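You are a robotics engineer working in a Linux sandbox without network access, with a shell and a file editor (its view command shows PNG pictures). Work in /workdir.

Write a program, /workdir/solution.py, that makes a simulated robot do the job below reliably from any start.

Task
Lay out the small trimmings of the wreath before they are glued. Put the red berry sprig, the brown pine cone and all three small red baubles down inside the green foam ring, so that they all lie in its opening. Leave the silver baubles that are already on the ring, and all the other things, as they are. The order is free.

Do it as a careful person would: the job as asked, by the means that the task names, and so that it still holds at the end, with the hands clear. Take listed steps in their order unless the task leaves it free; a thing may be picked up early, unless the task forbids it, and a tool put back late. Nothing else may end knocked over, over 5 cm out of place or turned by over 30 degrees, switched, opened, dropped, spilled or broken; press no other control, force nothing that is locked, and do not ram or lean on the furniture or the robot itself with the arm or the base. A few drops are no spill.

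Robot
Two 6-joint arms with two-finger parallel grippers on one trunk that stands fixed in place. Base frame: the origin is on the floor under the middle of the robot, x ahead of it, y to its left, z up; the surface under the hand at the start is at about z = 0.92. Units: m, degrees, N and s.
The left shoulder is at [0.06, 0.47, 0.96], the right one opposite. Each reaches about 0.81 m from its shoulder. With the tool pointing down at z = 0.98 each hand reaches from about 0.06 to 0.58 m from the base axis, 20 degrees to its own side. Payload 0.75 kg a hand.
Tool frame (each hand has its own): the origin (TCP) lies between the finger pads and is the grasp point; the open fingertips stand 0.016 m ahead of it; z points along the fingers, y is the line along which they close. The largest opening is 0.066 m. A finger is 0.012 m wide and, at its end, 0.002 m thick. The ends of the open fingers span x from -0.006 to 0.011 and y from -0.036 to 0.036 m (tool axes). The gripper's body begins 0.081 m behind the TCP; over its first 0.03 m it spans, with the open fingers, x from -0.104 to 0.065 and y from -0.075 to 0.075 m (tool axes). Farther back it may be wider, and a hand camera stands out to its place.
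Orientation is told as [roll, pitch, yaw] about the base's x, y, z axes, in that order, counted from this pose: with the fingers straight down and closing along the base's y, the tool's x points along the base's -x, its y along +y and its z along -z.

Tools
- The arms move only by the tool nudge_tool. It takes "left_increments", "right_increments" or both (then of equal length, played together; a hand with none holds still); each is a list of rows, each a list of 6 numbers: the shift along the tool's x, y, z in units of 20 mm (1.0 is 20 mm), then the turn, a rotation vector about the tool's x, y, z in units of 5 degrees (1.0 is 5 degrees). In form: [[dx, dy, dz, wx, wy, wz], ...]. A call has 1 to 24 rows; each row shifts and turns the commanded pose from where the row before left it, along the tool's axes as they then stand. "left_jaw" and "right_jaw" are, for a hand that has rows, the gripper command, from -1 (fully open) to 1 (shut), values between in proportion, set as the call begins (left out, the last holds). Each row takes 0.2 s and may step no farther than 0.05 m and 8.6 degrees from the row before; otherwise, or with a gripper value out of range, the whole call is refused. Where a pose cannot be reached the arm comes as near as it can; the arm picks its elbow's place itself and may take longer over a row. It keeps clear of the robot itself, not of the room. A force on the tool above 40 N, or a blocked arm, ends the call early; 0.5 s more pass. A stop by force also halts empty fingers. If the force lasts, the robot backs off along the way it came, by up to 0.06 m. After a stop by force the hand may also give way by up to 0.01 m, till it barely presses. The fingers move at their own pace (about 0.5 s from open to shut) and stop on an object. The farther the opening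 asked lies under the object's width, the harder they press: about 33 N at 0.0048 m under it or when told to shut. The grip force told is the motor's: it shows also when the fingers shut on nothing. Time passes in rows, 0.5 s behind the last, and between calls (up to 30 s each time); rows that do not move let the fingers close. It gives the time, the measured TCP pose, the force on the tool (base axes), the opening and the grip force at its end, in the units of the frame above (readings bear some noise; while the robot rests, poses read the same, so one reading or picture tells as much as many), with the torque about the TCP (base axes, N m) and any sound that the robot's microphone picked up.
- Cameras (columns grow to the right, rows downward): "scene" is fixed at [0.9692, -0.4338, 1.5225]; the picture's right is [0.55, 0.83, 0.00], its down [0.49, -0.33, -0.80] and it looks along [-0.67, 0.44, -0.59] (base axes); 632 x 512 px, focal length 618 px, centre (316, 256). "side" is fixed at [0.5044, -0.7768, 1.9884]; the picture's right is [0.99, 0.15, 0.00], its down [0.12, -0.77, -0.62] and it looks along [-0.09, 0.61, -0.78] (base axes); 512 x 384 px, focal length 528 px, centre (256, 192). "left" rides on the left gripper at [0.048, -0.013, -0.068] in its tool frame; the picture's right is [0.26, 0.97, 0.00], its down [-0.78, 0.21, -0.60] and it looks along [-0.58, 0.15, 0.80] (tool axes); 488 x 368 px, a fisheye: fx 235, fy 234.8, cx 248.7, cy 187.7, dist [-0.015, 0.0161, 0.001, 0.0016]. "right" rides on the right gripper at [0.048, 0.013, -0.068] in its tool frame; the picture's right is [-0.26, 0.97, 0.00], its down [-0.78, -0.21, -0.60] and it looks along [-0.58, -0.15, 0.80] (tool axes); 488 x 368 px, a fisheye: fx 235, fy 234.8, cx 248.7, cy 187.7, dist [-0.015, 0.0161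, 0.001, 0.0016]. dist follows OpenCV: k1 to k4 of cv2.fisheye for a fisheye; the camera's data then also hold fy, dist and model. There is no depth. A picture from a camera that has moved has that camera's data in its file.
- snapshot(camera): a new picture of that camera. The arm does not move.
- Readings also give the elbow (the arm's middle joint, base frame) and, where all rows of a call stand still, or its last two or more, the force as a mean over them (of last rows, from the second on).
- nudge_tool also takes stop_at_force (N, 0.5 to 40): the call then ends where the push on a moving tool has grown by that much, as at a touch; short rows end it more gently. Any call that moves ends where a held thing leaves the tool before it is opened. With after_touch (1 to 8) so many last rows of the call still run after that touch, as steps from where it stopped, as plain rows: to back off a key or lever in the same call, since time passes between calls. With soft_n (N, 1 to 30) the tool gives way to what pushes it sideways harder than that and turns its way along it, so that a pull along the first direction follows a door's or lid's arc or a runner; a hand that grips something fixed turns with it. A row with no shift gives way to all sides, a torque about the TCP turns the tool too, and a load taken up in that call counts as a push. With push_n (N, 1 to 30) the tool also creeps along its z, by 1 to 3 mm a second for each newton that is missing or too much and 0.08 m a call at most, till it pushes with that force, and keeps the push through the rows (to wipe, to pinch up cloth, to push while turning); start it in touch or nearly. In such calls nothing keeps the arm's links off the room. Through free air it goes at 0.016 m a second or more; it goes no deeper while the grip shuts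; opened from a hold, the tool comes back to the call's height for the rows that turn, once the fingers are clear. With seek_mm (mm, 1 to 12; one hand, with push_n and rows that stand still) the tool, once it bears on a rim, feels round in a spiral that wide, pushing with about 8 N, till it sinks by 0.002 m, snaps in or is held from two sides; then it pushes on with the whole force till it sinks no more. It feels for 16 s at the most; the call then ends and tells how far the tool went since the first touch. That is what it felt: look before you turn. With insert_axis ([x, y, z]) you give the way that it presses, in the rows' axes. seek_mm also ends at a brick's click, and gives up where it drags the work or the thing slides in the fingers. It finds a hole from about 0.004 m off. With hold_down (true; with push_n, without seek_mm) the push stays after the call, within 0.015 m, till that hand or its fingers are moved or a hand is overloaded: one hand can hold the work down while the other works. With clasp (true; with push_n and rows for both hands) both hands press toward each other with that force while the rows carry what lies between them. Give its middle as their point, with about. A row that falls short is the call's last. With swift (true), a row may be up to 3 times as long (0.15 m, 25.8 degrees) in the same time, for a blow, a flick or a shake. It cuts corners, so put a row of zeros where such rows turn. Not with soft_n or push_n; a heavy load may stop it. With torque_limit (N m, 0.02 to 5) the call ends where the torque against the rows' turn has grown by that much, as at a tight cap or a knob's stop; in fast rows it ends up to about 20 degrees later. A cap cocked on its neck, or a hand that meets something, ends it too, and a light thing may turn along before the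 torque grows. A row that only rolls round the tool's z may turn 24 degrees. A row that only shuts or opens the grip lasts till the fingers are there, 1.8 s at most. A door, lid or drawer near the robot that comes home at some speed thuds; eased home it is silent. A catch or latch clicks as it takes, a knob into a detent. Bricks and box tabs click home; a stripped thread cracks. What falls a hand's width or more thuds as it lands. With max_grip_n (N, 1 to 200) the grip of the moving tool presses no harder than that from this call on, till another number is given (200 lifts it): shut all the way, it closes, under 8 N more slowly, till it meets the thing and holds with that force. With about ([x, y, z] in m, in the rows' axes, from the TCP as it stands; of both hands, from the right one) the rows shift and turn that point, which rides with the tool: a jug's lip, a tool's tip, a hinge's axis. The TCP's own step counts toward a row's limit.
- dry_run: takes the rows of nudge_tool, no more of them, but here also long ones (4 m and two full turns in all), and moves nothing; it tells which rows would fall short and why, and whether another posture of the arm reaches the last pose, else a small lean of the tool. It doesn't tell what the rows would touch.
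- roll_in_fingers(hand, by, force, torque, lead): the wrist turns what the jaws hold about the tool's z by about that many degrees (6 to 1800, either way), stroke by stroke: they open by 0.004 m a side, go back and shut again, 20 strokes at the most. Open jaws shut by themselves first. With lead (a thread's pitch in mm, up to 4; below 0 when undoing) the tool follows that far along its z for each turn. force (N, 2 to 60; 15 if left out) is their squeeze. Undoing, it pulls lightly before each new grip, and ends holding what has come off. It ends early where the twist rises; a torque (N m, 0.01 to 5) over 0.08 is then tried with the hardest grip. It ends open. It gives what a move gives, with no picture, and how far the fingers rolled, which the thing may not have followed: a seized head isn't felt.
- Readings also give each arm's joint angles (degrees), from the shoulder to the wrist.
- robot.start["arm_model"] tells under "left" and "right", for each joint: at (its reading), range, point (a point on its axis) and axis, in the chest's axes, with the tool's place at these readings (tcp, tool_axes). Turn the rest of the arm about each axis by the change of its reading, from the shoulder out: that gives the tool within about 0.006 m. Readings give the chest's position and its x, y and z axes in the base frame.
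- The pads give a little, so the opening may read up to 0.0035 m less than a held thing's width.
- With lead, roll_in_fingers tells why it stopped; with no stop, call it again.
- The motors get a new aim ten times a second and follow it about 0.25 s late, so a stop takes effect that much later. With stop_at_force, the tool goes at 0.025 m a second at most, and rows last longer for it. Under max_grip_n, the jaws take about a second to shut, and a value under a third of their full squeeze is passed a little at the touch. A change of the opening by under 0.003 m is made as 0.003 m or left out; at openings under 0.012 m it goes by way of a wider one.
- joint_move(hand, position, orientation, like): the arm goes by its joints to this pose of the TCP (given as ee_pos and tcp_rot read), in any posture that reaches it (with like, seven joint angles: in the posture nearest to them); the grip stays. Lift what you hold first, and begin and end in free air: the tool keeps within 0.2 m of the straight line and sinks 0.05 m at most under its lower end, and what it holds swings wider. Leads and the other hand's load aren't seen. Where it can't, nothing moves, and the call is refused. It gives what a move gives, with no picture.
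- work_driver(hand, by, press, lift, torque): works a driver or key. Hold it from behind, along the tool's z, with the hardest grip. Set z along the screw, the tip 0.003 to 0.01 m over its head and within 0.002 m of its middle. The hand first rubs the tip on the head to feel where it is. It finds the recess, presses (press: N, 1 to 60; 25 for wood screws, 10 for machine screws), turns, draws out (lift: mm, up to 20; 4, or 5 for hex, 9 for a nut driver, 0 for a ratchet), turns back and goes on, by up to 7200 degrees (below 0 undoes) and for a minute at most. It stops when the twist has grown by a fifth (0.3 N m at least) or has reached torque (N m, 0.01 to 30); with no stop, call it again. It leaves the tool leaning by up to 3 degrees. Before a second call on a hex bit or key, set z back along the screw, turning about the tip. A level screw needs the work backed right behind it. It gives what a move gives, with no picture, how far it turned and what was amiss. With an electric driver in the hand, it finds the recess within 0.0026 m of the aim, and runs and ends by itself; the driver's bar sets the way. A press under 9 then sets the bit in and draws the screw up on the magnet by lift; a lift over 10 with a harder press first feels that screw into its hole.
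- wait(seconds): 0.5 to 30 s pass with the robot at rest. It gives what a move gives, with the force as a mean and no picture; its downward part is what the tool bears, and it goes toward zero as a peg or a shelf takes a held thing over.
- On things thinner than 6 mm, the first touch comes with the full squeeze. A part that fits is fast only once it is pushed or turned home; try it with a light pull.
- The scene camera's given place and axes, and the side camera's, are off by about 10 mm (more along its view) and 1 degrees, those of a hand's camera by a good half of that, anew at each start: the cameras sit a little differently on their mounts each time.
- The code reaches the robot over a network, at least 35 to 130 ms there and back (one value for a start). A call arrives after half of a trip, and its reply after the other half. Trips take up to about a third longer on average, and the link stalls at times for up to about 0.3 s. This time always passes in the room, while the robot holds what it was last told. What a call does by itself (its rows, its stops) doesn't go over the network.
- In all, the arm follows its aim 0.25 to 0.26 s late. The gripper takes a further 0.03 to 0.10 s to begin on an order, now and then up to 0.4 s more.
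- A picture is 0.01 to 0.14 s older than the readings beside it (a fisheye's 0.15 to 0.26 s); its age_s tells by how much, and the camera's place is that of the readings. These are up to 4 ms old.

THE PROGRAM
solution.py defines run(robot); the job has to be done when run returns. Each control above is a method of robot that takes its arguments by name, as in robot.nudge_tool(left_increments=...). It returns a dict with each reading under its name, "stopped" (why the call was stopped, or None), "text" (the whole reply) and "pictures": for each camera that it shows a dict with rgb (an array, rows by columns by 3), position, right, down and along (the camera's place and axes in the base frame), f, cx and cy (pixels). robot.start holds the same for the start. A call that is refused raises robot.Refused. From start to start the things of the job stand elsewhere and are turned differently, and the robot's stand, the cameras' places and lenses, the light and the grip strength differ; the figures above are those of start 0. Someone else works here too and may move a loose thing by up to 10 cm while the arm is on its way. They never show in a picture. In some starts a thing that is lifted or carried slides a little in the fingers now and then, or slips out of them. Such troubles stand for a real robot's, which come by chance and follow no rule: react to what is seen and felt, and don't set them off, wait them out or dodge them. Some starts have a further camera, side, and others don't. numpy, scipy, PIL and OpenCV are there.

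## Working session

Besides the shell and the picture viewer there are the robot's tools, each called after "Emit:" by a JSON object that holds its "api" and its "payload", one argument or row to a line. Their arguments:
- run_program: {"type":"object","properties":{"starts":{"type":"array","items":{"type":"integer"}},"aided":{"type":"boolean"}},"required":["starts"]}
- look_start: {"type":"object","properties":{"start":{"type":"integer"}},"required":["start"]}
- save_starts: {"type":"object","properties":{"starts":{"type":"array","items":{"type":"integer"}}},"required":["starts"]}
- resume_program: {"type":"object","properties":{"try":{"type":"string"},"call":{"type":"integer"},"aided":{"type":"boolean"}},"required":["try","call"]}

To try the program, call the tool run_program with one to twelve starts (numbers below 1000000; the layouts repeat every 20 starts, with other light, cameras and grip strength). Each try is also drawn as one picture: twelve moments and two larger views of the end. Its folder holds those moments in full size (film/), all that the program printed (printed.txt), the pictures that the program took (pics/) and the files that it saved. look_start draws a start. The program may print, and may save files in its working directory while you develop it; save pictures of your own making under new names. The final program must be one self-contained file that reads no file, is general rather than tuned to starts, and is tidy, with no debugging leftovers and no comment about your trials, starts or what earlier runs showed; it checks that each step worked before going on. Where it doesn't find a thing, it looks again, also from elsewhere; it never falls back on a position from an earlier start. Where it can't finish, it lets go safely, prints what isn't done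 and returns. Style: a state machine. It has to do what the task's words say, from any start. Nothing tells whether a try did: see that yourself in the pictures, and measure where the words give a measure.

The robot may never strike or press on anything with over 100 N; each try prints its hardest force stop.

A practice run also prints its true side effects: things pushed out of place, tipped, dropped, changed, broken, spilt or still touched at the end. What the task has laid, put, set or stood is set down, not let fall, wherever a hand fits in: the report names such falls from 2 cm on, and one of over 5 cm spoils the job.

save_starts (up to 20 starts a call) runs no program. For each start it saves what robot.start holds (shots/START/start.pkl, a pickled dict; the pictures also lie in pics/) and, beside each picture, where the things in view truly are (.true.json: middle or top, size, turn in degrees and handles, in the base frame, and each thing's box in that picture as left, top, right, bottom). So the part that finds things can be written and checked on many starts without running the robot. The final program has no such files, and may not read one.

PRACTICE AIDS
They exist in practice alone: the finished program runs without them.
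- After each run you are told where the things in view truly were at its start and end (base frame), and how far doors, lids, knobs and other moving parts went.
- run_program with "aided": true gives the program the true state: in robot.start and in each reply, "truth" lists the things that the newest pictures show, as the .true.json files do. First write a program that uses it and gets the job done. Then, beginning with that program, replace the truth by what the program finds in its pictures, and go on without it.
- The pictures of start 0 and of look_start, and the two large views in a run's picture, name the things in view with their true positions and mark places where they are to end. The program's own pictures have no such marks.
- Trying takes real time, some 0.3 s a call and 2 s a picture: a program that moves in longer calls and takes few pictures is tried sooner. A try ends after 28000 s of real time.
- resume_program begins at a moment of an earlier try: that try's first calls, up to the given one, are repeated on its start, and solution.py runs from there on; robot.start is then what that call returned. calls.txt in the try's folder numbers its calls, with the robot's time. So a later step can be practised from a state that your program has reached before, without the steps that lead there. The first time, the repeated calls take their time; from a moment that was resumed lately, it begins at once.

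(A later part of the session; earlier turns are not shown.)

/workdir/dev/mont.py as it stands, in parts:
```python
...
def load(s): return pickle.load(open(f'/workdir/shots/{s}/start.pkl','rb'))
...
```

View /workdir/dev/hands.png

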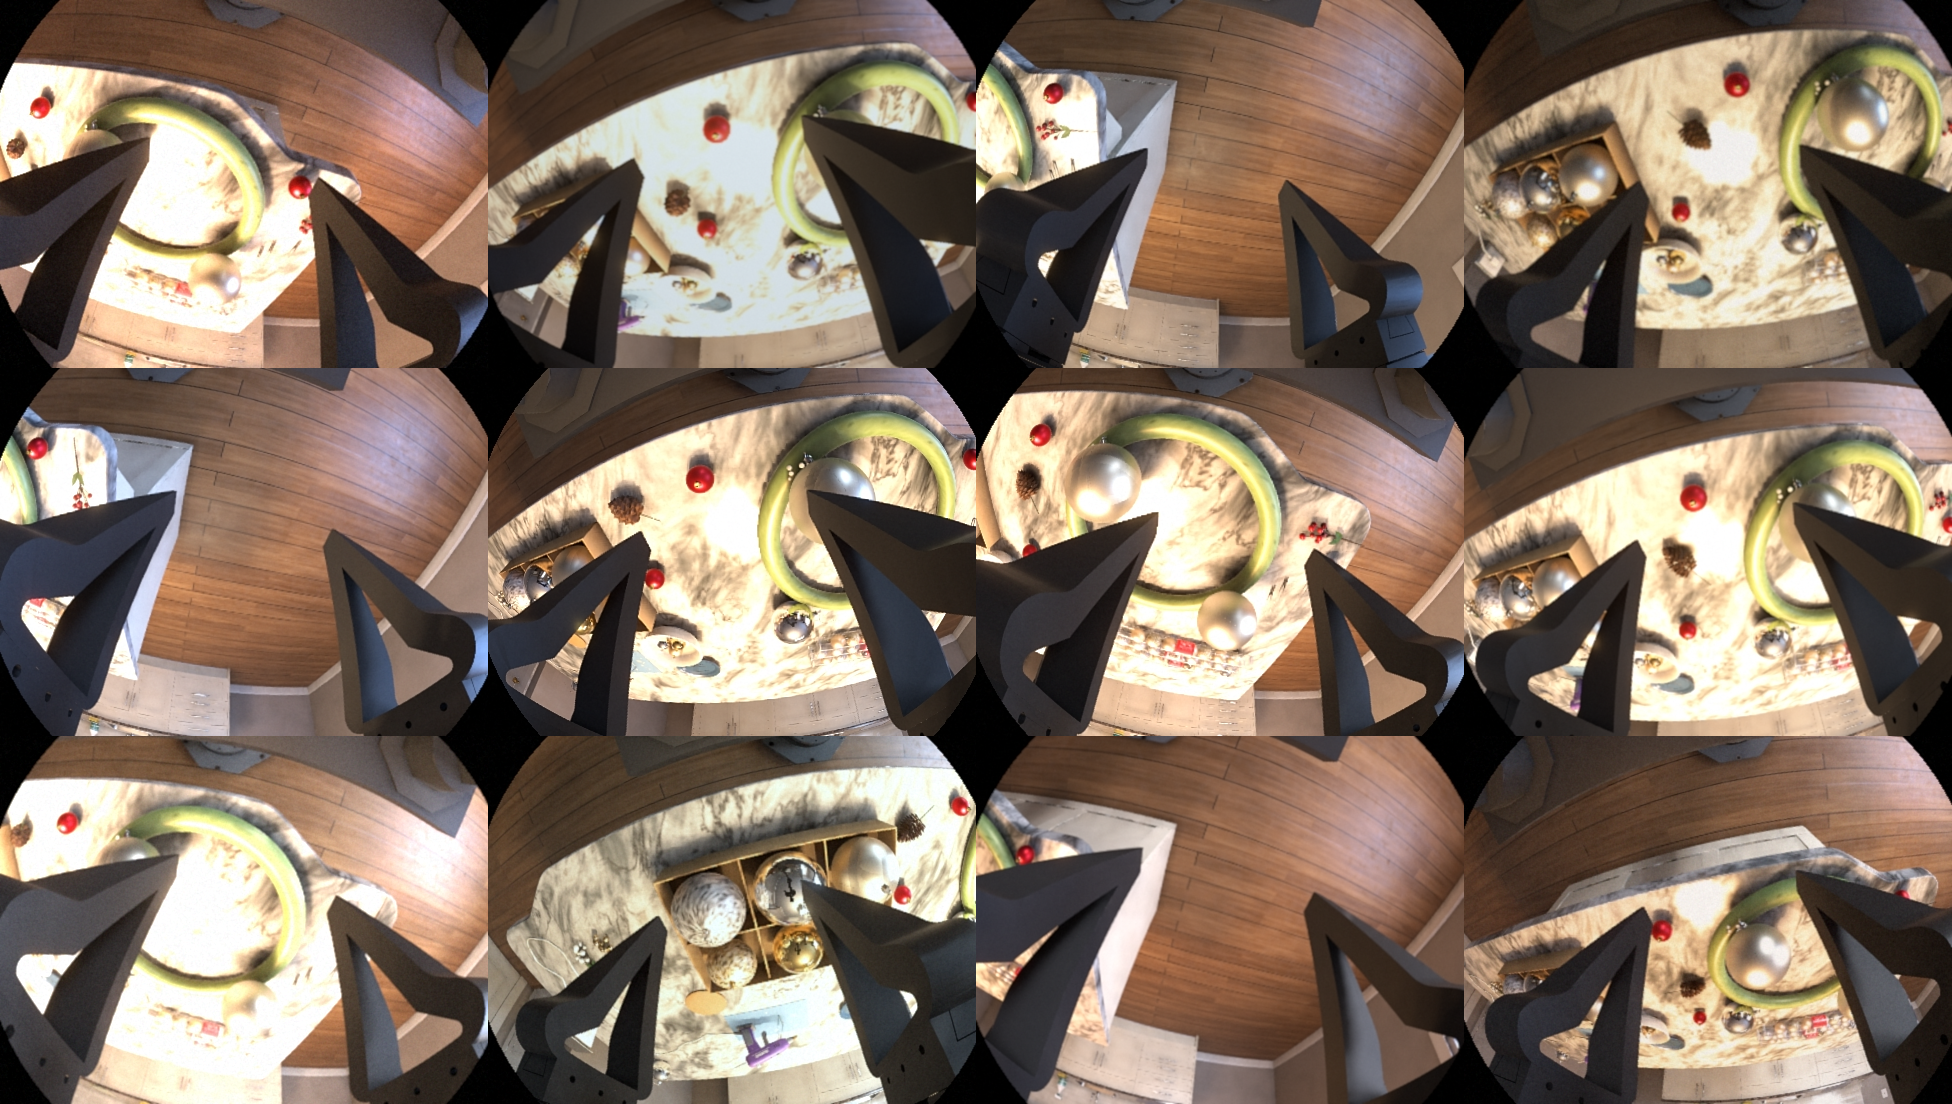

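```bash
cd /workdir; cat > dev/base.py <<'E'
import numpy as np, pickle, cv2
from scipy.spatial.transform import Rotation as Rot
R0=np.diag([-1.,1,-1])
def rpy2R(r): return Rot.from_euler('xyz',r,degrees=True).as_matrix()@R0
def R2rpy(R): return Rot.from_matrix(R@R0).as_euler('xyz',degrees=True)
def lean(tilt,az,yaw):
    ax=np.array([np.sin(np.radians(az)),-np.cos(np.radians(az)),0])
    return Rot.from_rotvec(ax*np.radians(tilt)).as_matrix()@rpy2R([0,0,yaw])
class Rig:
    def __init__(s,robot):
        s.r=robot; s.last=robot.start; s.log=[('start',None,robot.start,None)]
        s.cmd={h:s.pose(h) for h in('left','right')}
    def pose(s,h): return np.array(s.last[h+'_ee_pos']),rpy2R(s.last[h+'_tcp_rot'])
    def call(s,name,tag='',**k):
        r=getattr(s.r,name)(**k); s.log.append((name+':'+tag,k,r,dict(s.cmd)))
        if 'left_ee_pos' in r: s.last=r
        return r
    def go(s,h,p,R=None,step=0.03,turn=7,tag='',**k):
        p0,Ra=s.cmd[h]; R=Ra if R is None else R; p=np.array(p,float)
        rv=Rot.from_matrix(Ra.T@R).as_rotvec()
        n=int(max(1,np.ceil(np.linalg.norm(p-p0)/step),np.ceil(np.degrees(np.linalg.norm(rv))/turn)))
        rows=[];Rc=Ra
        for i in range(n):
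            rows.append(list(Rc.T@(p-p0)/n/0.02)+list(np.degrees(rv)/n/5)); Rc=Rc@Rot.from_rotvec(rv/n).as_matrix()
        s.cmd[h]=(p,R)
        if 'jaw' in k: k[h+'_jaw']=k.pop('jaw')
        for i in range(0,n,24):
            r=s.call('nudge_tool',tag,**{h+'_increments':[[float(x) for x in w] for w in rows[i:i+24]]},**k)
            if r['stopped']: break
        q,Q=s.pose(h)
        print(tag,h,'t',r['time_s'],'cmd',p.round(4),'err',((q-p)*1000).round(1),'rot',np.degrees(Rot.from_matrix(Q@R.T).as_rotvec()).round(1),'F',r[h+'_ft_force'],'w',r[h+'_grip_width'],r[h+'_finger_force'],'stop',r['stopped'],list(r.get('pictures',{})))
        return r
    def save(s): pickle.dump(s.log,open('log.pkl','wb'))
E
cat dev/base.py > solution.py; cat >> solution.py <<'E'
def run(robot):
    g=Rig(robot)
    try: main(g,robot)
    finally: g.save()
def main(g,robot):
    T=robot.start['truth']
    print(type(T), T if not isinstance(T,list) else len(T))
    if isinstance(T,dict): T=T.get('things',T)
    sp=[t for t in T if t['name']=='berry pick'][0]
    cone=[t for t in T if 'cone' in t['name']][0]
    b=sorted([t for t in T if t['name']=='small matt bauble' and t['centre'][1]<0],key=lambda t:t['centre'][0])[0]
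    c=np.array(b['centre']); h='right'
    R=lean(0,0,0)
    r=g.go(h,[c[0],c[1],1.08],R,tag='hover'); print(r['text'])
    g.go(h,[c[0],c[1],1.08],R,tag='still')
    g.go(h,[c[0],c[1],1.08],R,tag='still')
    r=g.call('snapshot',camera='right'); print(r['text'],r.keys())
    g.go(h,[c[0],c[1],1.02],R,tag='h2')
    g.go(h,[c[0],c[1],0.985],R,tag='h3')
    for d in (0.002,0.004,0.006,0.008,0.006,0.004,0.002,0):
        g.go(h,[c[0]+d,c[1],0.985],R,tag='small')
    g.go(h,[c[0],c[1],1.08],R,tag='up')
    c=np.array(cone['centre']); R=lean(0,0,cone['yaw']-90)
    g.go(h,[c[0],c[1],1.08],R,tag='cone')
    R=lean(0,0,cone['yaw']-180)
    g.go(h,[c[0],c[1],1.06],R,tag='cone')
    g.go(h,[c[0],c[1],1.0],R,tag='cone')
    g.go(h,[c[0],c[1],1.10],R,tag='cone')
    h='left'; c=np.array(sp['centre']); R=lean(0,0,sp['yaw']-180)
    g.go(h,[c[0],c[1],1.14],R,tag='sprig')
    g.go(h,[c[0],c[1],1.06],R,tag='sprig')
    g.go(h,[c[0],c[1],1.0],R,tag='sprig')
    g.go(h,[c[0],c[1],0.97],R,tag='sprig')
    g.go(h,[c[0],c[1],1.10],R,tag='sprig')
    g.go(h,[c[0],c[1],1.10],R,tag='half',jaw=0)
    g.go(h,[c[0],c[1],1.10],R,tag='shut',jaw=1)
    g.go(h,[c[0],c[1],1.10],R,tag='open',jaw=-1)
    r=g.call('dry_run',left_increments=[[-15,0,0,0,0,0]]); print(r)
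E
```

```text
(no output)
```

Emit:
{"api": "run_program", "payload": {
  "starts": [0],
  "aided": true
}}

```text
start 0: the program ran to its end; ended at 30 s after 28 calls; force stops 0; side effects: none; picture: runs/002_start0/film.png
truly, at the start (base frame, m): berry pick middle [0.444, 0.296, 0.932], turned 141.0 degrees; foam wreath ring middle [0.497, 0.008, 0.936], turned 90.0 degrees; wired pine cone middle [0.46, -0.301, 0.942], turned 130.0 degrees; small matt bauble middle [0.37, -0.21, 0.941], turned 90.0 degrees; small matt bauble middle [0.4, 0.21, 0.941], turned 90.0 degrees; small matt bauble middle [0.535, -0.285, 0.941], turned 8.0 degrees; large matt bauble middle [0.408, -0.071, 0.982], turned -6.0 degrees; bauble hook middle [0.453, -0.451, 1.025], turned to 118.0 degrees (shut -118.0, open 118.0); large matt bauble middle [0.596, 0.127, 0.995], turned 51.0 degrees; large matt bauble middle [0.441, -0.451, 0.978], turned 90.0 degrees; hooked medium shiny bauble middle [0.644, -0.116, 0.958], turned -168.0 degrees; bauble hook middle [0.562, -0.455, 1.009], turned to 118.0 degrees (shut -118.0, open 118.0); medium matt bauble middle [0.55, -0.452, 0.97], turned 74.0 degrees; hot glue stick middle [0.592, 0.232, 0.923], turned -85.0 degrees; hot glue stick middle [0.579, 0.274, 0.923], turned -92.0 degrees; hot glue stick middle [0.616, 0.218, 0.923], turned -84.0 degrees
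truly, at the end (base frame, m): berry pick middle [0.444, 0.296, 0.932], turned 141.0 degrees; foam wreath ring middle [0.497, 0.008, 0.936], turned 90.0 degrees; wired pine cone middle [0.46, -0.301, 0.942], turned 130.0 degrees; small matt bauble middle [0.37, -0.21, 0.941], turned 90.0 degrees; small matt bauble middle [0.4, 0.21, 0.941], turned 90.0 degrees; small matt bauble middle [0.535, -0.285, 0.941], turned 8.0 degrees; bauble hook middle [0.453, -0.451, 1.025], turned to 118.0 degrees (shut -118.0, open 118.0); large matt bauble middle [0.441, -0.451, 0.978], turned 90.0 degrees; bauble hook middle [0.562, -0.455, 1.009], turned to 118.0 degrees (shut -118.0, open 118.0); hot glue stick middle [0.579, 0.274, 0.923], turned -92.0 degrees; medium matt bauble middle [0.55, -0.452, 0.97], turned 74.0 degrees; hot glue stick middle [0.592, 0.232, 0.923], turned -85.0 degrees; large matt bauble middle [0.596, 0.127, 0.995], turned 51.0 degrees; hot glue stick middle [0.616, 0.218, 0.923], turned -84.0 degrees; large matt bauble middle [0.408, -0.071, 0.982], turned -6.0 degrees; small shiny bauble middle [0.687, -0.381, 0.948], turned 90.0 degrees
truly, parts that move: bauble hook turns from -118 (shut) to 118 (open) degrees: 118 at the start, 118 to 118 on the way, 118 at the end; bauble hook turns from -118 (shut) to 118 (open) degrees: 118 at the start, 118 to 118 on the way, 118 at the end
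o clear posture reaches the last pose from here)', 'truth': [{'name': 'berry pick', 'centre': [0.444, 0.296, 0.932], 'size': [0.13, 0.039, 0.024], 'yaw': 141.0, 'tilt': 0, 'foot_top_z': [0.92, 0.944]}, {'name': 'foam wreath ring', 'centre': [0.497, 0.008, 0.936], 'size': [0.354, 0.354, 0.045], 'yaw': 90.0, 'tilt': 0, 'foot_top_z': [0.913, 0.959]}, {'name': 'wired pine cone', 'centre': [0.46, -0.301, 0.942], 'size': [0.09, 0.041, 0.041], 'yaw': 130.0, 'tilt': 15, 'foot_top_z': [0.909, 0.975]}, {'name': 'small matt bauble', 'centre': [0.37, -0.21, 0.941], 'size': [0.035, 0.035, 0.043], 'yaw': 90.0, 'tilt': 0, 'foot_top_z': [0.92, 0.963]}, {'name': 'small matt bauble', 'centre': [0.4, 0.21, 0.941], 'size': [0.035, 0.035, 0.043], 'yaw': 90.0, 'tilt': 0, 'foot_top_z': [0.92, 0.963]}, {'name': 'small matt bauble', 'centre': [0.535, -0.285, 0.941], 'size': [0.035, 0.035, 0.043], 'yaw': 8.0, 'tilt': 0, 'foot_top_z': [0.92, 0.963]}, {'name': 'bauble hook', 'centre': [0.453, -0.451, 1.025], 'moves': 'turns', 'axis': [0.0, 1.0, 0.0], 'pivot': [0.441, -0.451, 1.032], 'now': 118.0, 'shut_open': [-118.0, 118.0]}, {'name': 'large matt bauble', 'centre': [0.441, -0.451, 0.978], 'size': [0.096, 0.096, 0.109], 'yaw': 90.0, 'tilt': 0, 'foot_top_z': [0.924, 1.033]}, {'name': 'bauble hook', 'centre': [0.562, -0.455, 1.009], 'moves': 'turns', 'axis': [0.28, 0.96, 0.0], 'pivot': [0.55, -0.452, 1.016], 'now': 118.0, 'shut_open': [-118.0, 118.0]}, {'name': 'hot glue stick', 'centre': [0.579, 0.274, 0.923], 'size': [0.007, 0.007, 0.1], 'yaw': -92.0, 'tilt': 90, 'foot_top_z': [0.919, 0.928]}, {'name': 'medium matt bauble', 'centre': [0.55, -0.452, 0.97], 'size': [0.08, 0.08, 0.092], 'yaw': 74.0, 'tilt': 0, 'foot_top_z': [0.924, 1.016]}, {'name': 'hot glue stick', 'centre': [0.592, 0.232, 0.923], 'size':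 [0.007, 0.007, 0.1], 'yaw': -85.0, 'tilt': 90, 'foot_top_z': [0.919, 0.928]}, {'name': 'large matt bauble', 'centre': [0.596, 0.127, 0.995], 'size': [0.096, 0.096, 0.109], 'yaw': 51.0, 'tilt': 138, 'foot_top_z': [0.92, 1.07]}, {'name': 'hot glue stick', 'centre': [0.616, 0.218, 0.923], 'size': [0.007, 0.007, 0.1], 'yaw': -84.0, 'tilt': 90, 'foot_top_z': [0.919, 0.928]}, {'name': 'large matt bauble', 'centre': [0.408, -0.071, 0.982], 'size': [0.096, 0.096, 0.109], 'yaw': -6.0, 'tilt': 119, 'foot_top_z': [0.905, 1.058]}, {'name': 'small shiny bauble', 'centre': [0.687, -0.381, 0.948], 'size': [0.035, 0.035, 0.043], 'yaw': 90.0, 'tilt': 0, 'foot_top_z': [0.927, 0.97]}], 'pictures': {}}
```

```bash
cd /workdir/runs/002_start0; ls . pics | head -70; cut -c1-420 printed.txt; cat calls.txt | head -5 | cut -c1-300
```

```text
.:
calls.txt
film
film.png
log.pkl
pics
printed.txt
solution.py

pics:
000_left.json
000_left.png
000_right.json
000_right.png
000_scene.json
000_scene.png
000_side.json
000_side.png
004_right.json
004_right.png
<class 'list'> 16
hover right t 1.4 cmd [ 0.37 -0.21  1.08] err [-2.5  1.6  8. ] rot [ 0.6 -0.6 -0.2] F [1.3, 1.6, 5.8] w 0.066 0.0 stop None []
time_s: 1.4
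left_ee_pos: [0.2728, 0.0991, 1.1433]
left_tcp_rot: [0.7, 0.4, -0.1]
left_ft_force: [-1.4, 2.2, -3.0]
left_ft_torque: [-0.16, -0.1, 0.02]
left_grip_width: 0.066
left_finger_force: 0.1
left_joint angles: [60.1, 19.3, 0.0, 47.3, 0.0, 114.3, 60.0]
left_elbow: [0.137, 0.3349, 1.2239]
right_ee_pos: [0.3675, -0.2084, 1.088]
right_tcp_rot: [0.6, -0.6, -0.2]
right_ft_force: [1.3, 1.6, 5.8]
right_ft_torque: [-0.14, 0.27, -0.01]
right_grip_width: 0.066
right_finger_force: 0.0
right_joint angles: [40.3, 8.6, 0.0, 73.8, 0.1, 96.8, 40.5]
right_elbow: [0.1392, -0.4029, 1.248]
right joints allow a turn about the tool's z of: [130.0, -210.0]
chest position: [0.0001, -0.0001, 0.96]
chest axes: [[1.0, 0.0, 0.0], [0.0, 1.0, 0.0], [0.0, 0.0, 1.0]]
still right t 2.1 cmd [ 0.37 -0.21  1.08] err [-1.9  1.3  7.1] rot [ 0.6 -0.6 -0.2] F [1.0, 0.7, 7.5] w 0.066 0.0 stop None []
still right t 2.9 cmd [ 0.37 -0.21  1.08] err [-1.9  1.3  6.9] rot [ 0.6 -0.6 -0.2] F [0.3, 2.2, 5.3] w 0.066 0.0 stop None []
taken dict_keys(['stopped', 'text', 'taken', 'truth', 'pictures'])
h2 right t 4.0 cmd [ 0.37 -0.21  1.02] err [-1.   0.5  5.2] rot [ 0.3 -0.2 -0.2] F [2.7, 4.2, 5.7] w 0.066 0.1 stop None []
h3 right t 5.0 cmd [ 0.37  -0.21   0.985] err [0.3 1.1 7. ] rot [ 0.6 -0.6 -0.2] F [0.5, 1.2, 5.7] w 0.066 0.0 stop None []
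small right t 5.8 cmd [ 0.372 -0.21   0.985] err [-1.6  0.5  4.7] rot [ 0.5 -0.4 -0.2] F [-4.7, -3.0, 1.3] w 0.066 0.1 stop None []
small right t 6.5 cmd [ 0.374 -0.21   0.985] err [-2.4 -0.4  3.2] rot [ 0.3 -0.3 -0.2] F [-10.5, -7.0, -2.5] w 0.066 0.2 stop None []
small right t 7.2 cmd [ 0.376 -0.21   0.985] err [-2.9 -0.4  2.6] rot [ 0.3 -0.3 -0.2] F [-11.8, -8.9, -5.1] w 0.066 0.1 stop None []
small right t 8.0 cmd [ 0.378 -0.21   0.985] err [-3.  -0.9  2.8] rot [ 0.3 -0.3 -0.2] F [-12.3, -8.7, -5.3] w 0.066 0.0 stop None []
small right t 8.7 cmd [ 0.376 -0.21   0.985] err [-0.8 -0.9  2.8] rot [ 0.3 -0.3 -0.2] F [-7.0, -5.4, -3.1] w 0.066 0.1 stop None []
small right t 9.5 cmd [ 0.374 -0.21   0.985] err [ 0.7 -0.7  2.5] rot [ 0.3 -0.2 -0.2] F [5.5, 3.5, 5.1] w 0.066 0.1 stop None []
small right t 10.2 cmd [ 0.372 -0.21   0.985] err [ 1.7 -0.2  1.7] rot [ 0.2 -0.1 -0.1] F [6.0, 3.3, 4.5] w 0.066 0.0 stop None []
small right t 11.0 cmd [ 0.37  -0.21   0.985] err [ 1.8 -0.1 -0.2] rot [ 0.   0.1 -0.1] F [7.9, 5.5, 4.2] w 0.066 0.1 stop None []
up right t 12.3 cmd [ 0.37 -0.21  1.08] err [  1.4   0.  -12.3] rot [-0.9  1.2 -0.2] F [0.4, 0.1, -8.0] w 0.066 0.1 stop None []
cone right t 14.3 cmd [ 0.46  -0.301  1.08 ] err [-1.7  0.8  2.3] rot [ 0.5  0.  -0.2] F [-14.9, -4.9, -7.3] w 0.066 0.1 stop None []
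cone right t 17.4 cmd [ 0.46  -0.301  1.06 ] err [0.5 0.1 0.4] rot [0.3 0.3 0.4] F [10.1, 3.5, 6.3] w 0.066 0.1 stop None []
cone right t 18.6 cmd [ 0.46  -0.301  1.   ] err [1.1 0.  3.3] rot [0.5 0.  0.1] F [6.5, 3.5, 5.4] w 0.066 0.0 stop None []
cone right t 19.9 cmd [ 0.46  -0.301  1.1  ] err [-1.6 -2.5  3.4] rot [ 0.6 -0.2  0.1] F [-17.6, -6.4, -10.0] w 0.066 0.1 stop None []
sprig left t 22.3 cmd [0.444 0.296 1.14 ] err [-2.6  2.5  1.5] rot [-0.6 -0.1  0.4] F [-19.3, 7.0, -16.1] w 0.066 0.0 stop None []
sprig left t 23.4 cmd [0.444 0.296 1.06 ] err [ 2.5  0.5 -8.6] rot [0.1 1.4 0.2] F [18.6, -8.1, 7.0] w 0.066 0.1 stop None []
sprig left t 24.6 cmd [0.444 0.296 1.   ] err [ 2.   0.3 -1.3] rot [-0.3  0.5  0.3] F [11.6, -4.2, 5.3] w 0.066 0.0 stop None []
sprig left t 25.5 cmd [0.444 0.296 0.97 ] err [1.6 0.  6.5] rot [-0.8 -0.5  0.3] F [2.0, -1.6, 6.6] w 0.066 0.2 stop None []
sprig left t 27.1 cmd [0.444 0.296 1.1  ] err [ 0.9  1.3 -3.6] rot [-0.5  0.2  0.2] F [-14.2, 6.7, -9.8] w 0.066 0.0 stop None []
half left t 28.0 cmd [0.444 0.296 1.1  ] err [ 0.4  1.6 -1.5] rot [-0.5  0.4  0.2] F [-16.2, 6.4, -12.6] w 0.033 0.1 stop None []
shut left t 28.9 cmd [0.444 0.296 1.1  ] err [ 0.5  1.5 -1. ] rot [-0.5  0.3  0.2] F [-16.9, 6.4, -11.3] w 0.0 25.6 stop None []
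open left t 30.3 cmd [0.444 0.296 1.1  ] err [ 0.4  1.5 -0.8] rot [-0.5  0.3  0.2] F [-10.6, 4.6, -7.5] w 0.066 0.1 stop None []
{'stopped': None, 'text': 'left hand would fall short: row 1 (row 1: the arm is stretched; short by 0.22 m and 0.0 degrees; no clear posture reaches the last pose from here)', 'left hand would fall short': 'row 1 (row 1: the arm is stretched; short by 0.22 m and 0.0 degrees; no clear posture reaches the last pose from here)', 'truth': [{'name': 'berry pick', 'centre': [0.444, 0.296, 0.932], 'size': [0.13, 0.039, 0.02
1 1.4 s nudge_tool
2 2.1 s nudge_tool
3 2.9 s nudge_tool
4 2.9 s snapshot
5 4.0 s nudge_tool
```

View /workdir/runs/002_start0/film.png

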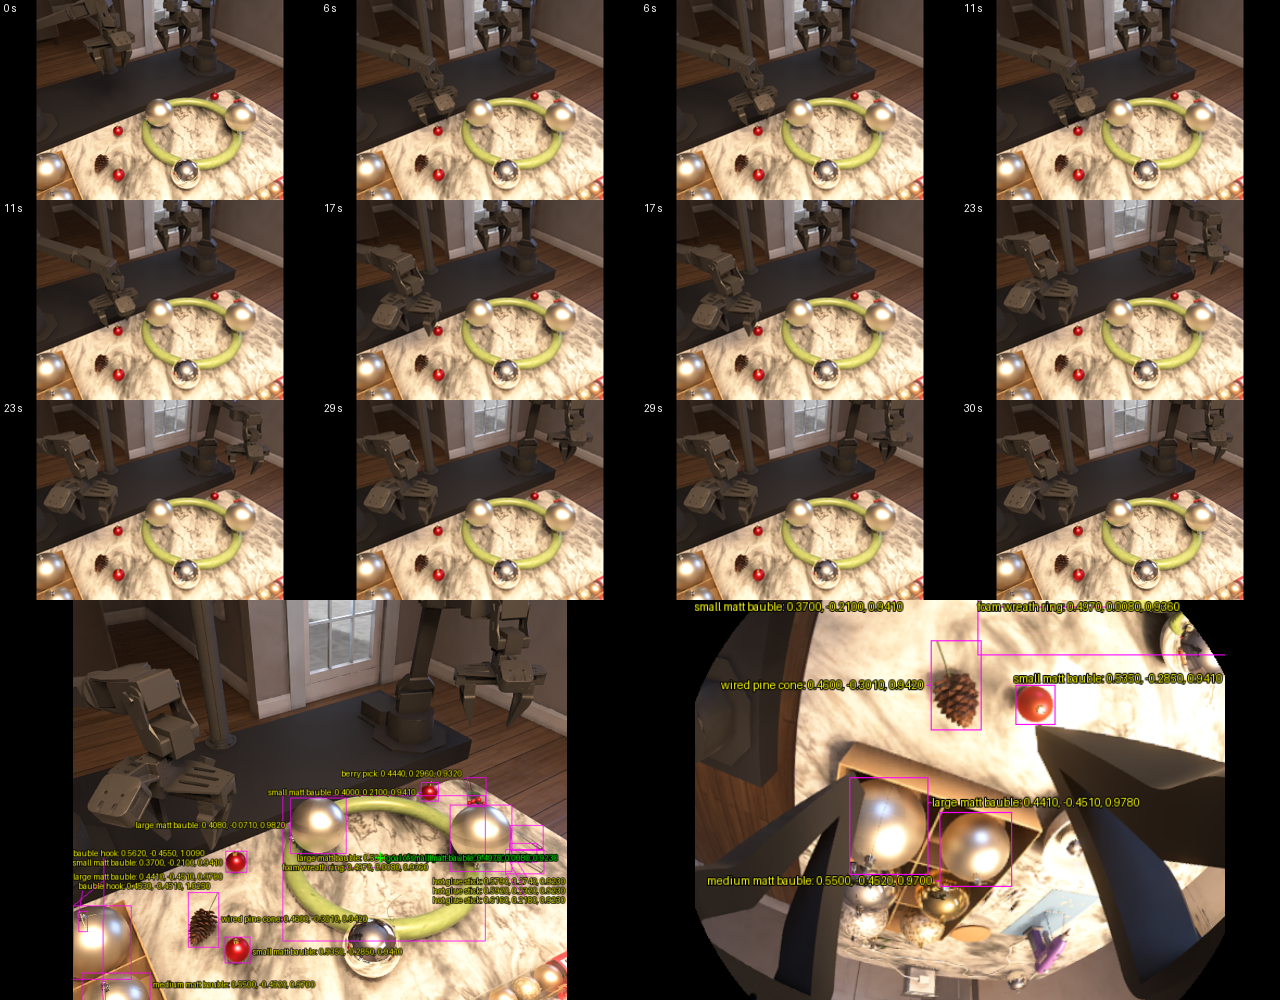

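```bash
cd /workdir; cat dev/base.py > solution.py; cat >> solution.py <<'E'
def run(robot):
    g=Rig(robot)
    try: main(g,robot)
    finally: g.save()
def main(g,robot):
    T=robot.start['truth']
    sp=[t for t in T if t['name']=='berry pick'][0]
    cone=[t for t in T if 'cone' in t['name']][0]
    ring=np.array([t for t in T if 'ring' in t['name']][0]['centre'])
    b=sorted([t for t in T if t['name']=='small matt bauble' and t['centre'][1]<0],key=lambda t:t['centre'][0])[0]
    def S(c,tag): g.call('snapshot',tag,camera=c)
    c=np.array(b['centre']); h='right'
    R=lean(0,0,0)
    for z in (1.12,1.05,1.0,0.975):
        g.go(h,[c[0],c[1],z],R,tag='ball'); S(h,'ball%g'%z)
    S('scene','ball')
    g.go(h,[c[0],c[1],1.10],R,tag='up')
    c=np.array(cone['centre']); yaw=(cone['yaw']+90)%180-90; R=lean(0,0,yaw)
    for z in (1.08,1.02,0.985):
        g.go(h,[c[0],c[1],z],R,tag='cone'); S(h,'cone%g'%z)
    S('scene','cone')
    g.go(h,[c[0],c[1],1.12],R,tag='cone')
    az=np.degrees(np.arctan2(ring[1]+0.47,ring[0]-0.06))
    R=lean(35,az,az)
    g.go(h,[ring[0]+0.02,ring[1]-0.05,1.12],R,tag='ring'); S(h,'ring');S('scene','ring');S('side','ring')
    g.go(h,[ring[0]+0.02,ring[1]-0.05,1.06],R,tag='ring'); S(h,'ring');S('scene','ring');S('side','ring')
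    g.go(h,[ring[0]+0.02,ring[1]-0.05,1.12],R,tag='ring')
    g.go(h,[0.3,-0.3,1.15],lean(0,0,0),tag='park')
    h='left'; c=np.array(sp['centre']); R=lean(0,0,(sp['yaw']+120)%180-120)
    g.go(h,[c[0],c[1],1.14],R,tag='sprig')
    for z in (1.08,1.02,0.975):
        g.go(h,[c[0],c[1],z],R,tag='sprig'); S(h,'sprig%g'%z)
    S('scene','sprig');S('side','sprig')
    g.go(h,[c[0],c[1],0.99],R,tag='half',jaw=0);S(h,'half')
    g.go(h,[c[0],c[1],0.99],R,tag='shut',jaw=1);S(h,'shut')
    g.go(h,[c[0],c[1],1.10],R,tag='open',jaw=-1)
E
```

```text
(no output)
```

Emit:
{"api": "run_program", "payload": {
  "starts": [0,6],
  "aided": true
}}

```text
start 0: the program ran to its end; ended at 30 s after 42 calls; force stops 0; side effects: none; picture: runs/003_start0/film.png
truly, at the start (base frame, m): berry pick middle [0.444, 0.296, 0.932], turned 141.0 degrees; foam wreath ring middle [0.497, 0.008, 0.936], turned 90.0 degrees; wired pine cone middle [0.46, -0.301, 0.942], turned 130.0 degrees; small matt bauble middle [0.37, -0.21, 0.941], turned 90.0 degrees; small matt bauble middle [0.4, 0.21, 0.941], turned 90.0 degrees; small matt bauble middle [0.535, -0.285, 0.941], turned 8.0 degrees; large matt bauble middle [0.408, -0.071, 0.982], turned -6.0 degrees; bauble hook middle [0.453, -0.451, 1.025], turned to 118.0 degrees (shut -118.0, open 118.0); large matt bauble middle [0.596, 0.127, 0.995], turned 51.0 degrees; large matt bauble middle [0.441, -0.451, 0.978], turned 90.0 degrees; hooked medium shiny bauble middle [0.644, -0.116, 0.958], turned -168.0 degrees; bauble hook middle [0.562, -0.455, 1.009], turned to 118.0 degrees (shut -118.0, open 118.0); medium matt bauble middle [0.55, -0.452, 0.97], turned 74.0 degrees; hot glue stick middle [0.592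, 0.232, 0.923], turned -85.0 degrees; hot glue stick middle [0.579, 0.274, 0.923], turned -92.0 degrees; hot glue stick middle [0.616, 0.218, 0.923], turned -84.0 degrees
truly, at the end (base frame, m): berry pick middle [0.444, 0.296, 0.932], turned 141.0 degrees; foam wreath ring middle [0.497, 0.008, 0.936], turned 90.0 degrees; wired pine cone middle [0.46, -0.301, 0.942], turned 130.0 degrees; small matt bauble middle [0.37, -0.21, 0.941], turned 90.0 degrees; small matt bauble middle [0.4, 0.21, 0.941], turned 90.0 degrees; small matt bauble middle [0.535, -0.285, 0.941], turned 8.0 degrees; hot glue stick middle [0.579, 0.274, 0.923], turned -92.0 degrees; hot glue stick middle [0.592, 0.232, 0.923], turned -85.0 degrees; large matt bauble middle [0.596, 0.127, 0.995], turned 51.0 degrees; bauble hook middle [0.453, -0.451, 1.025], turned to 118.0 degrees (shut -118.0, open 118.0); hot glue stick middle [0.616, 0.218, 0.923], turned -84.0 degrees; large matt bauble middle [0.441, -0.451, 0.978], turned 90.0 degrees; large matt bauble middle [0.408, -0.071, 0.982], turned -6.0 degrees; bauble hook middle [0.562, -0.455, 1.009], turned to 118.0 degrees (shut -118.0, open 118.0); medium matt bauble middle [0.55, -0.452, 0.97], turned 74.0 degrees; large shiny bauble middle [0.441, -0.56, 0.978], turned -155.0 degrees
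truly, parts that move: bauble hook turns from -118 (shut) to 118 (open) degrees: 118 at the start, 118 to 118 on the way, 118 at the end; bauble hook turns from -118 (shut) to 118 (open) degrees: 118 at the start, 118 to 118 on the way, 118 at the end; bauble hook turns from -118 (shut) to 118 (open) degrees: 82.1 at the start, 82.1 to 82.1 on the way, 82.1 at the end; bauble hook turns from -118 (shut) to 118 (open) degrees: 118 at the start, 118 to 118 on the way, 118 at the end
0. ] F [1.6, 1.6, 6.3] w 0.066 0.0 stop None []
ball right t 2.4 cmd [ 0.37 -0.21  1.05] err [ 1.7  2.4 -5.5] rot [-0.5  0.8  0. ] F [12.5, 12.4, 6.2] w 0.066 0.1 stop None []
ball right t 3.4 cmd [ 0.37 -0.21  1.  ] err [1.9 1.7 1. ] rot [ 0.1  0.2 -0. ] F [6.2, 5.6, 4.6] w 0.066 0.1 stop None []
ball right t 4.2 cmd [ 0.37  -0.21   0.975] err [0.5 0.2 6.2] rot [ 0.4 -0.2  0. ] F [3.0, 3.4, 5.0] w 0.066 0.0 stop None []
up right t 5.8 cmd [ 0.37 -0.21  1.1 ] err [ 1.  -0.3 -6.6] rot [-0.2  0.5  0. ] F [-5.3, -5.7, -8.2] w 0.066 0.1 stop None []
cone right t 8.0 cmd [ 0.46  -0.301  1.08 ] err [-3.  -0.4  2.2] rot [ 0.3 -0.1  0.3] F [-16.2, -6.1, -8.1] w 0.066 0.1 stop None []
cone right t 9.2 cmd [ 0.46  -0.301  1.02 ] err [ 0.2  0.7 -0.8] rot [ 0.3 -0.   0.1] F [8.0, 3.0, 6.2] w 0.066 0.0 stop None []
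cone right t 10.2 cmd [ 0.46  -0.301  0.985] err [-1.3  0.4  4.1] rot [ 0.5 -0.5  0.1] F [3.8, 1.5, 5.8] w 0.066 0.0 stop None []
cone right t 11.8 cmd [ 0.46  -0.301  1.12 ] err [-0.9 -1.8  0.9] rot [ 0.5 -0.3  0.1] F [-18.3, -7.2, -12.7] w 0.066 0.0 stop None []
ring right t 15.3 cmd [ 0.517 -0.042  1.12 ] err [ 0.8 -3.7  2. ] rot [-0.1  0.1 -0.4] F [-9.9, -8.8, -4.1] w 0.066 0.1 stop None []
ring right t 16.6 cmd [ 0.517 -0.042  1.06 ] err [  3.6   0.2 -20.9] rot [-1.7  1.7 -0.2] F [24.1, 22.0, 7.8] w 0.066 0.0 stop None []
ring right t 18.2 cmd [ 0.517 -0.042  1.12 ] err [-0.4 -3.3  3.1] rot [0.  0.  0.1] F [-9.1, -8.1, -3.7] w 0.066 0.1 stop None []
park right t 21.2 cmd [ 0.3  -0.3   1.15] err [ 3.9  0.4 -1.3] rot [0.1 0.2 0.4] F [10.5, 8.9, 8.9] w 0.066 0.0 stop None []
sprig left t 23.5 cmd [0.444 0.296 1.14 ] err [-1.5  1.6  0.1] rot [-0.6  0.   0.4] F [-20.4, 8.4, -15.7] w 0.066 0.1 stop None []
sprig left t 24.5 cmd [0.444 0.296 1.08 ] err [ 3.7 -0.5 -9.1] rot [-0.   1.4  0.4] F [20.8, -9.2, 8.4] w 0.066 0.1 stop None []
sprig left t 25.6 cmd [0.444 0.296 1.02 ] err [ 1.4  0.2 -7.4] rot [-0.1  1.3  0.4] F [17.6, -6.9, 5.4] w 0.066 0.1 stop None []
sprig left t 26.6 cmd [0.444 0.296 0.975] err [1.2 0.  4.3] rot [-0.6  0.   0.4] F [7.5, -3.3, 5.0] w 0.066 0.0 stop None []
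half left t 28.1 cmd [0.444 0.296 0.99 ] err [-1.8  1.1 -8.1] rot [-0.2  1.   0.1] F [-5.8, 2.0, -6.6] w 0.033 0.1 stop None []
shut left t 29.1 cmd [0.444 0.296 0.99 ] err [-1.8  0.6 -7.4] rot [-0.4  1.1  0.2] F [-7.4, 2.2, -6.8] w 0.0 25.1 stop None []
open left t 30.4 cmd [0.444 0.296 1.1  ] err [-0.3  0.4 -5.1] rot [-0.5  0.7  0.1] F [-13.9, 5.0, -9.8] w 0.066 0.1 stop None []

start 6: the program ran to its end; ended at 34 s after 42 calls; force stops 0; side effects: none; picture: runs/003_start6/film.png
truly, at the start (base frame, m): berry pick middle [0.402, 0.315, 0.932], turned 91.0 degrees; foam wreath ring middle [0.447, 0.058, 0.936], turned 90.0 degrees; wired pine cone middle [0.392, -0.282, 0.942], turned 98.0 degrees; small matt bauble middle [0.32, -0.16, 0.941], turned 90.0 degrees; small matt bauble middle [0.35, 0.26, 0.941], turned 90.0 degrees; small matt bauble middle [0.464, -0.24, 0.941], turned 142.0 degrees; large matt bauble middle [0.358, -0.021, 0.982], turned -6.0 degrees; large matt bauble middle [0.546, 0.177, 0.995], turned 51.0 degrees; large matt bauble middle [0.391, -0.401, 0.978], turned 90.0 degrees; hot glue stick middle [0.542, 0.282, 0.923], turned -85.0 degrees; hooked medium shiny bauble middle [0.594, -0.066, 0.958], turned -168.0 degrees; medium matt bauble middle [0.5, -0.402, 0.97], turned 74.0 degrees; hot glue stick middle [0.529, 0.324, 0.923], turned -92.0 degrees; hot glue stick middle [0.566, 0.268, 0.923], turned -84.0 degrees; large shiny bauble middle [0.391, -0.51, 0.978], turned -155.0 degrees
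truly, at the end (base frame, m): berry pick middle [0.402, 0.315, 0.932], turned 91.0 degrees; foam wreath ring middle [0.447, 0.058, 0.936], turned 90.0 degrees; wired pine cone middle [0.392, -0.282, 0.942], turned 98.0 degrees; small matt bauble middle [0.32, -0.16, 0.941], turned 90.0 degrees; small matt bauble middle [0.35, 0.26, 0.941], turned 90.0 degrees; small matt bauble middle [0.464, -0.24, 0.941], turned 142.0 degrees; large matt bauble middle [0.546, 0.177, 0.995], turned 51.0 degrees; hot glue stick middle [0.529, 0.324, 0.923], turned -92.0 degrees; hot glue stick middle [0.542, 0.282, 0.923], turned -85.0 degrees; large matt bauble middle [0.391, -0.401, 0.978], turned 90.0 degrees; hot glue stick middle [0.566, 0.268, 0.923], turned -84.0 degrees; large shiny bauble middle [0.391, -0.51, 0.978], turned -155.0 degrees; medium matt bauble middle [0.5, -0.402, 0.97], turned 74.0 degrees; large matt bauble middle [0.358, -0.021, 0.982], turned -6.0 degrees; divided bauble box middle [0.445, -0.51, 0.945], turned 90.0 degrees; medium shiny gold bauble middle [0.5, -0.51, 0.97], turned -172.0 degrees
truly, parts that move: bauble hook turns from -118 (shut) to 118 (open) degrees: 82.1 at the start, 82.1 to 118 on the way, 118 at the end; bauble hook turns from -118 (shut) to 118 (open) degrees: 82.1 at the start, 82.1 to 82.1 on the way, 82.1 at the end; bauble hook turns from -118 (shut) to 118 (open) degrees: 118 at the start, 118 to 118 on the way, 118 at the end
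t [ 0.7 -0.4 -0.2] F [1.0, 1.7, 6.3] w 0.066 0.0 stop None []
ball right t 2.4 cmd [ 0.32 -0.16  1.05] err [ 2.3  1.3 -6.7] rot [-0.8  0.9 -0.2] F [11.5, 14.3, 3.8] w 0.066 0.0 stop None []
ball right t 3.7 cmd [ 0.32 -0.16  1.  ] err [ 1.4  0.  -0.8] rot [-0.1  0.3 -0.3] F [6.5, 7.5, 3.7] w 0.066 0.1 stop None []
ball right t 4.5 cmd [ 0.32  -0.16   0.975] err [1.5 0.  5.9] rot [ 0.6 -0.3 -0.3] F [1.1, 2.1, 4.9] w 0.066 0.0 stop None []
up right t 6.3 cmd [ 0.32 -0.16  1.1 ] err [ 0.5 -0.6 -2.3] rot [ 0.   0.2 -0.1] F [-6.3, -7.4, -7.9] w 0.066 0.2 stop None []
cone right t 9.3 cmd [ 0.392 -0.282  1.08 ] err [ 2.5  1.5 -7.5] rot [-0.1  1.4  0.7] F [13.8, 8.7, 6.8] w 0.066 0.0 stop None []
cone right t 10.5 cmd [ 0.392 -0.282  1.02 ] err [ 2.2  1.  -2.7] rot [0.2 1.  0.3] F [10.4, 5.3, 3.8] w 0.066 0.1 stop None []
cone right t 11.6 cmd [ 0.392 -0.282  0.985] err [1.2 0.3 3.2] rot [0.7 0.1 0.2] F [2.8, 0.8, 5.3] w 0.066 0.0 stop None []
cone right t 13.3 cmd [ 0.392 -0.282  1.12 ] err [-0.5 -1.2 -1.4] rot [0.6 0.4 0.4] F [-10.7, -4.6, -8.0] w 0.066 0.1 stop None []
ring right t 17.9 cmd [0.467 0.008 1.12 ] err [ 0.6 -3.2  0.8] rot [ 0.4  0.  -0.6] F [-9.8, -11.3, -7.4] w 0.066 0.1 stop None []
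ring right t 19.4 cmd [0.467 0.008 1.06 ] err [  4.3   2.6 -17.4] rot [-1.2  1.4 -0.3] F [20.8, 22.3, 6.4] w 0.066 0.1 stop None []
ring right t 20.8 cmd [0.467 0.008 1.12 ] err [ 0.  -1.  -2.8] rot [-0.1  0.3  0.2] F [-4.7, -6.3, -0.5] w 0.066 0.1 stop None []
park right t 23.8 cmd [ 0.3  -0.3   1.15] err [ 3.6  3.2 -3.4] rot [0.3 0.1 0.6] F [8.8, 7.3, 6.6] w 0.066 0.1 stop None []
sprig left t 27.0 cmd [0.402 0.315 1.14 ] err [-1.2  0.4 -5.2] rot [-0.1  1.3 -0. ] F [-4.8, 2.5, -5.9] w 0.066 0.0 stop None []
sprig left t 28.0 cmd [0.402 0.315 1.08 ] err [ 2.7 -0.6 -5.6] rot [-0.1  1.5 -0.1] F [14.9, -7.3, 6.5] w 0.066 0.1 stop None []
sprig left t 29.2 cmd [0.402 0.315 1.02 ] err [ 0.5  0.2 -2.8] rot [-0.3  1.  -0.1] F [11.7, -4.0, 4.2] w 0.066 0.0 stop None []
sprig left t 30.3 cmd [0.402 0.315 0.975] err [-0.2  0.5  7.3] rot [-0.9 -0.3 -0.1] F [1.3, -0.1, 5.9] w 0.066 0.0 stop None []
half left t 31.9 cmd [0.402 0.315 0.99 ] err [-1.6  1.  -3. ] rot [-0.5  0.5 -0.1] F [-7.3, 3.8, -6.1] w 0.033 0.1 stop None []
shut left t 32.9 cmd [0.402 0.315 0.99 ] err [-1.9  0.7 -2. ] rot [-0.5  0.7 -0. ] F [-8.3, 2.7, -6.5] w 0.0 25.3 stop None []
open left t 34.4 cmd [0.402 0.315 1.1  ] err [  0.5  -0.1 -10. ] rot [-0.3  1.3 -0.2] F [-2.2, 0.2, -7.6] w 0.066 0.1 stop None []
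```

```bash
cd /workdir; cat > dev/lg.py <<'E'
import pickle,numpy as np,cv2,sys
def snaps(run):
    L=pickle.load(open(f'/workdir/runs/{run}/log.pkl','rb')); out=[]; last=L[0][2]
    for name,k,r,cmd in L:
        if 'left_ee_pos' in r: last=r
        if name.startswith('snapshot'):
            for c,p in r['pictures'].items(): out.append((name.split(':')[1],c,p,last,r.get('truth')))
    return out
def grid(ims,n):
    h=max(i.shape[0] for i in ims);w=max(i.shape[1] for i in ims)
    rows=(len(ims)+n-1)//n; G=np.zeros((rows*h,n*w,3),np.uint8)
    for j,i in enumerate(ims): G[j//n*h:j//n*h+i.shape[0],j%n*w:j%n*w+i.shape[1]]=i
    return G
def lab(im,t):
    im=np.ascontiguousarray(im); cv2.putText(im,t,(5,18),0,0.55,(0,0,0),3);cv2.putText(im,t,(5,18),0,0.55,(0,255,255),1); return im
E
cd dev; python3 -c "
from lg import *
S=snaps('003_start0')
cv2.imwrite('a.png',grid([lab(p['rgb'][...,::-1],t) for t,c,p,l,T in S if c in('left','right') and t!='half'][:13][1:],4))
S+=snaps('003_start6')
cv2.imwrite('b.png',grid([lab(cv2.LUT(p['rgb'][...,::-1],(255*(np.arange(256)/255)**0.6).astype(np.uint8)),t) for t,c,p,l,T in S if c in('scene',) and t in('cone','ring','ball') ][:8][1:7],3))
"
```

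```text
(no output)
```

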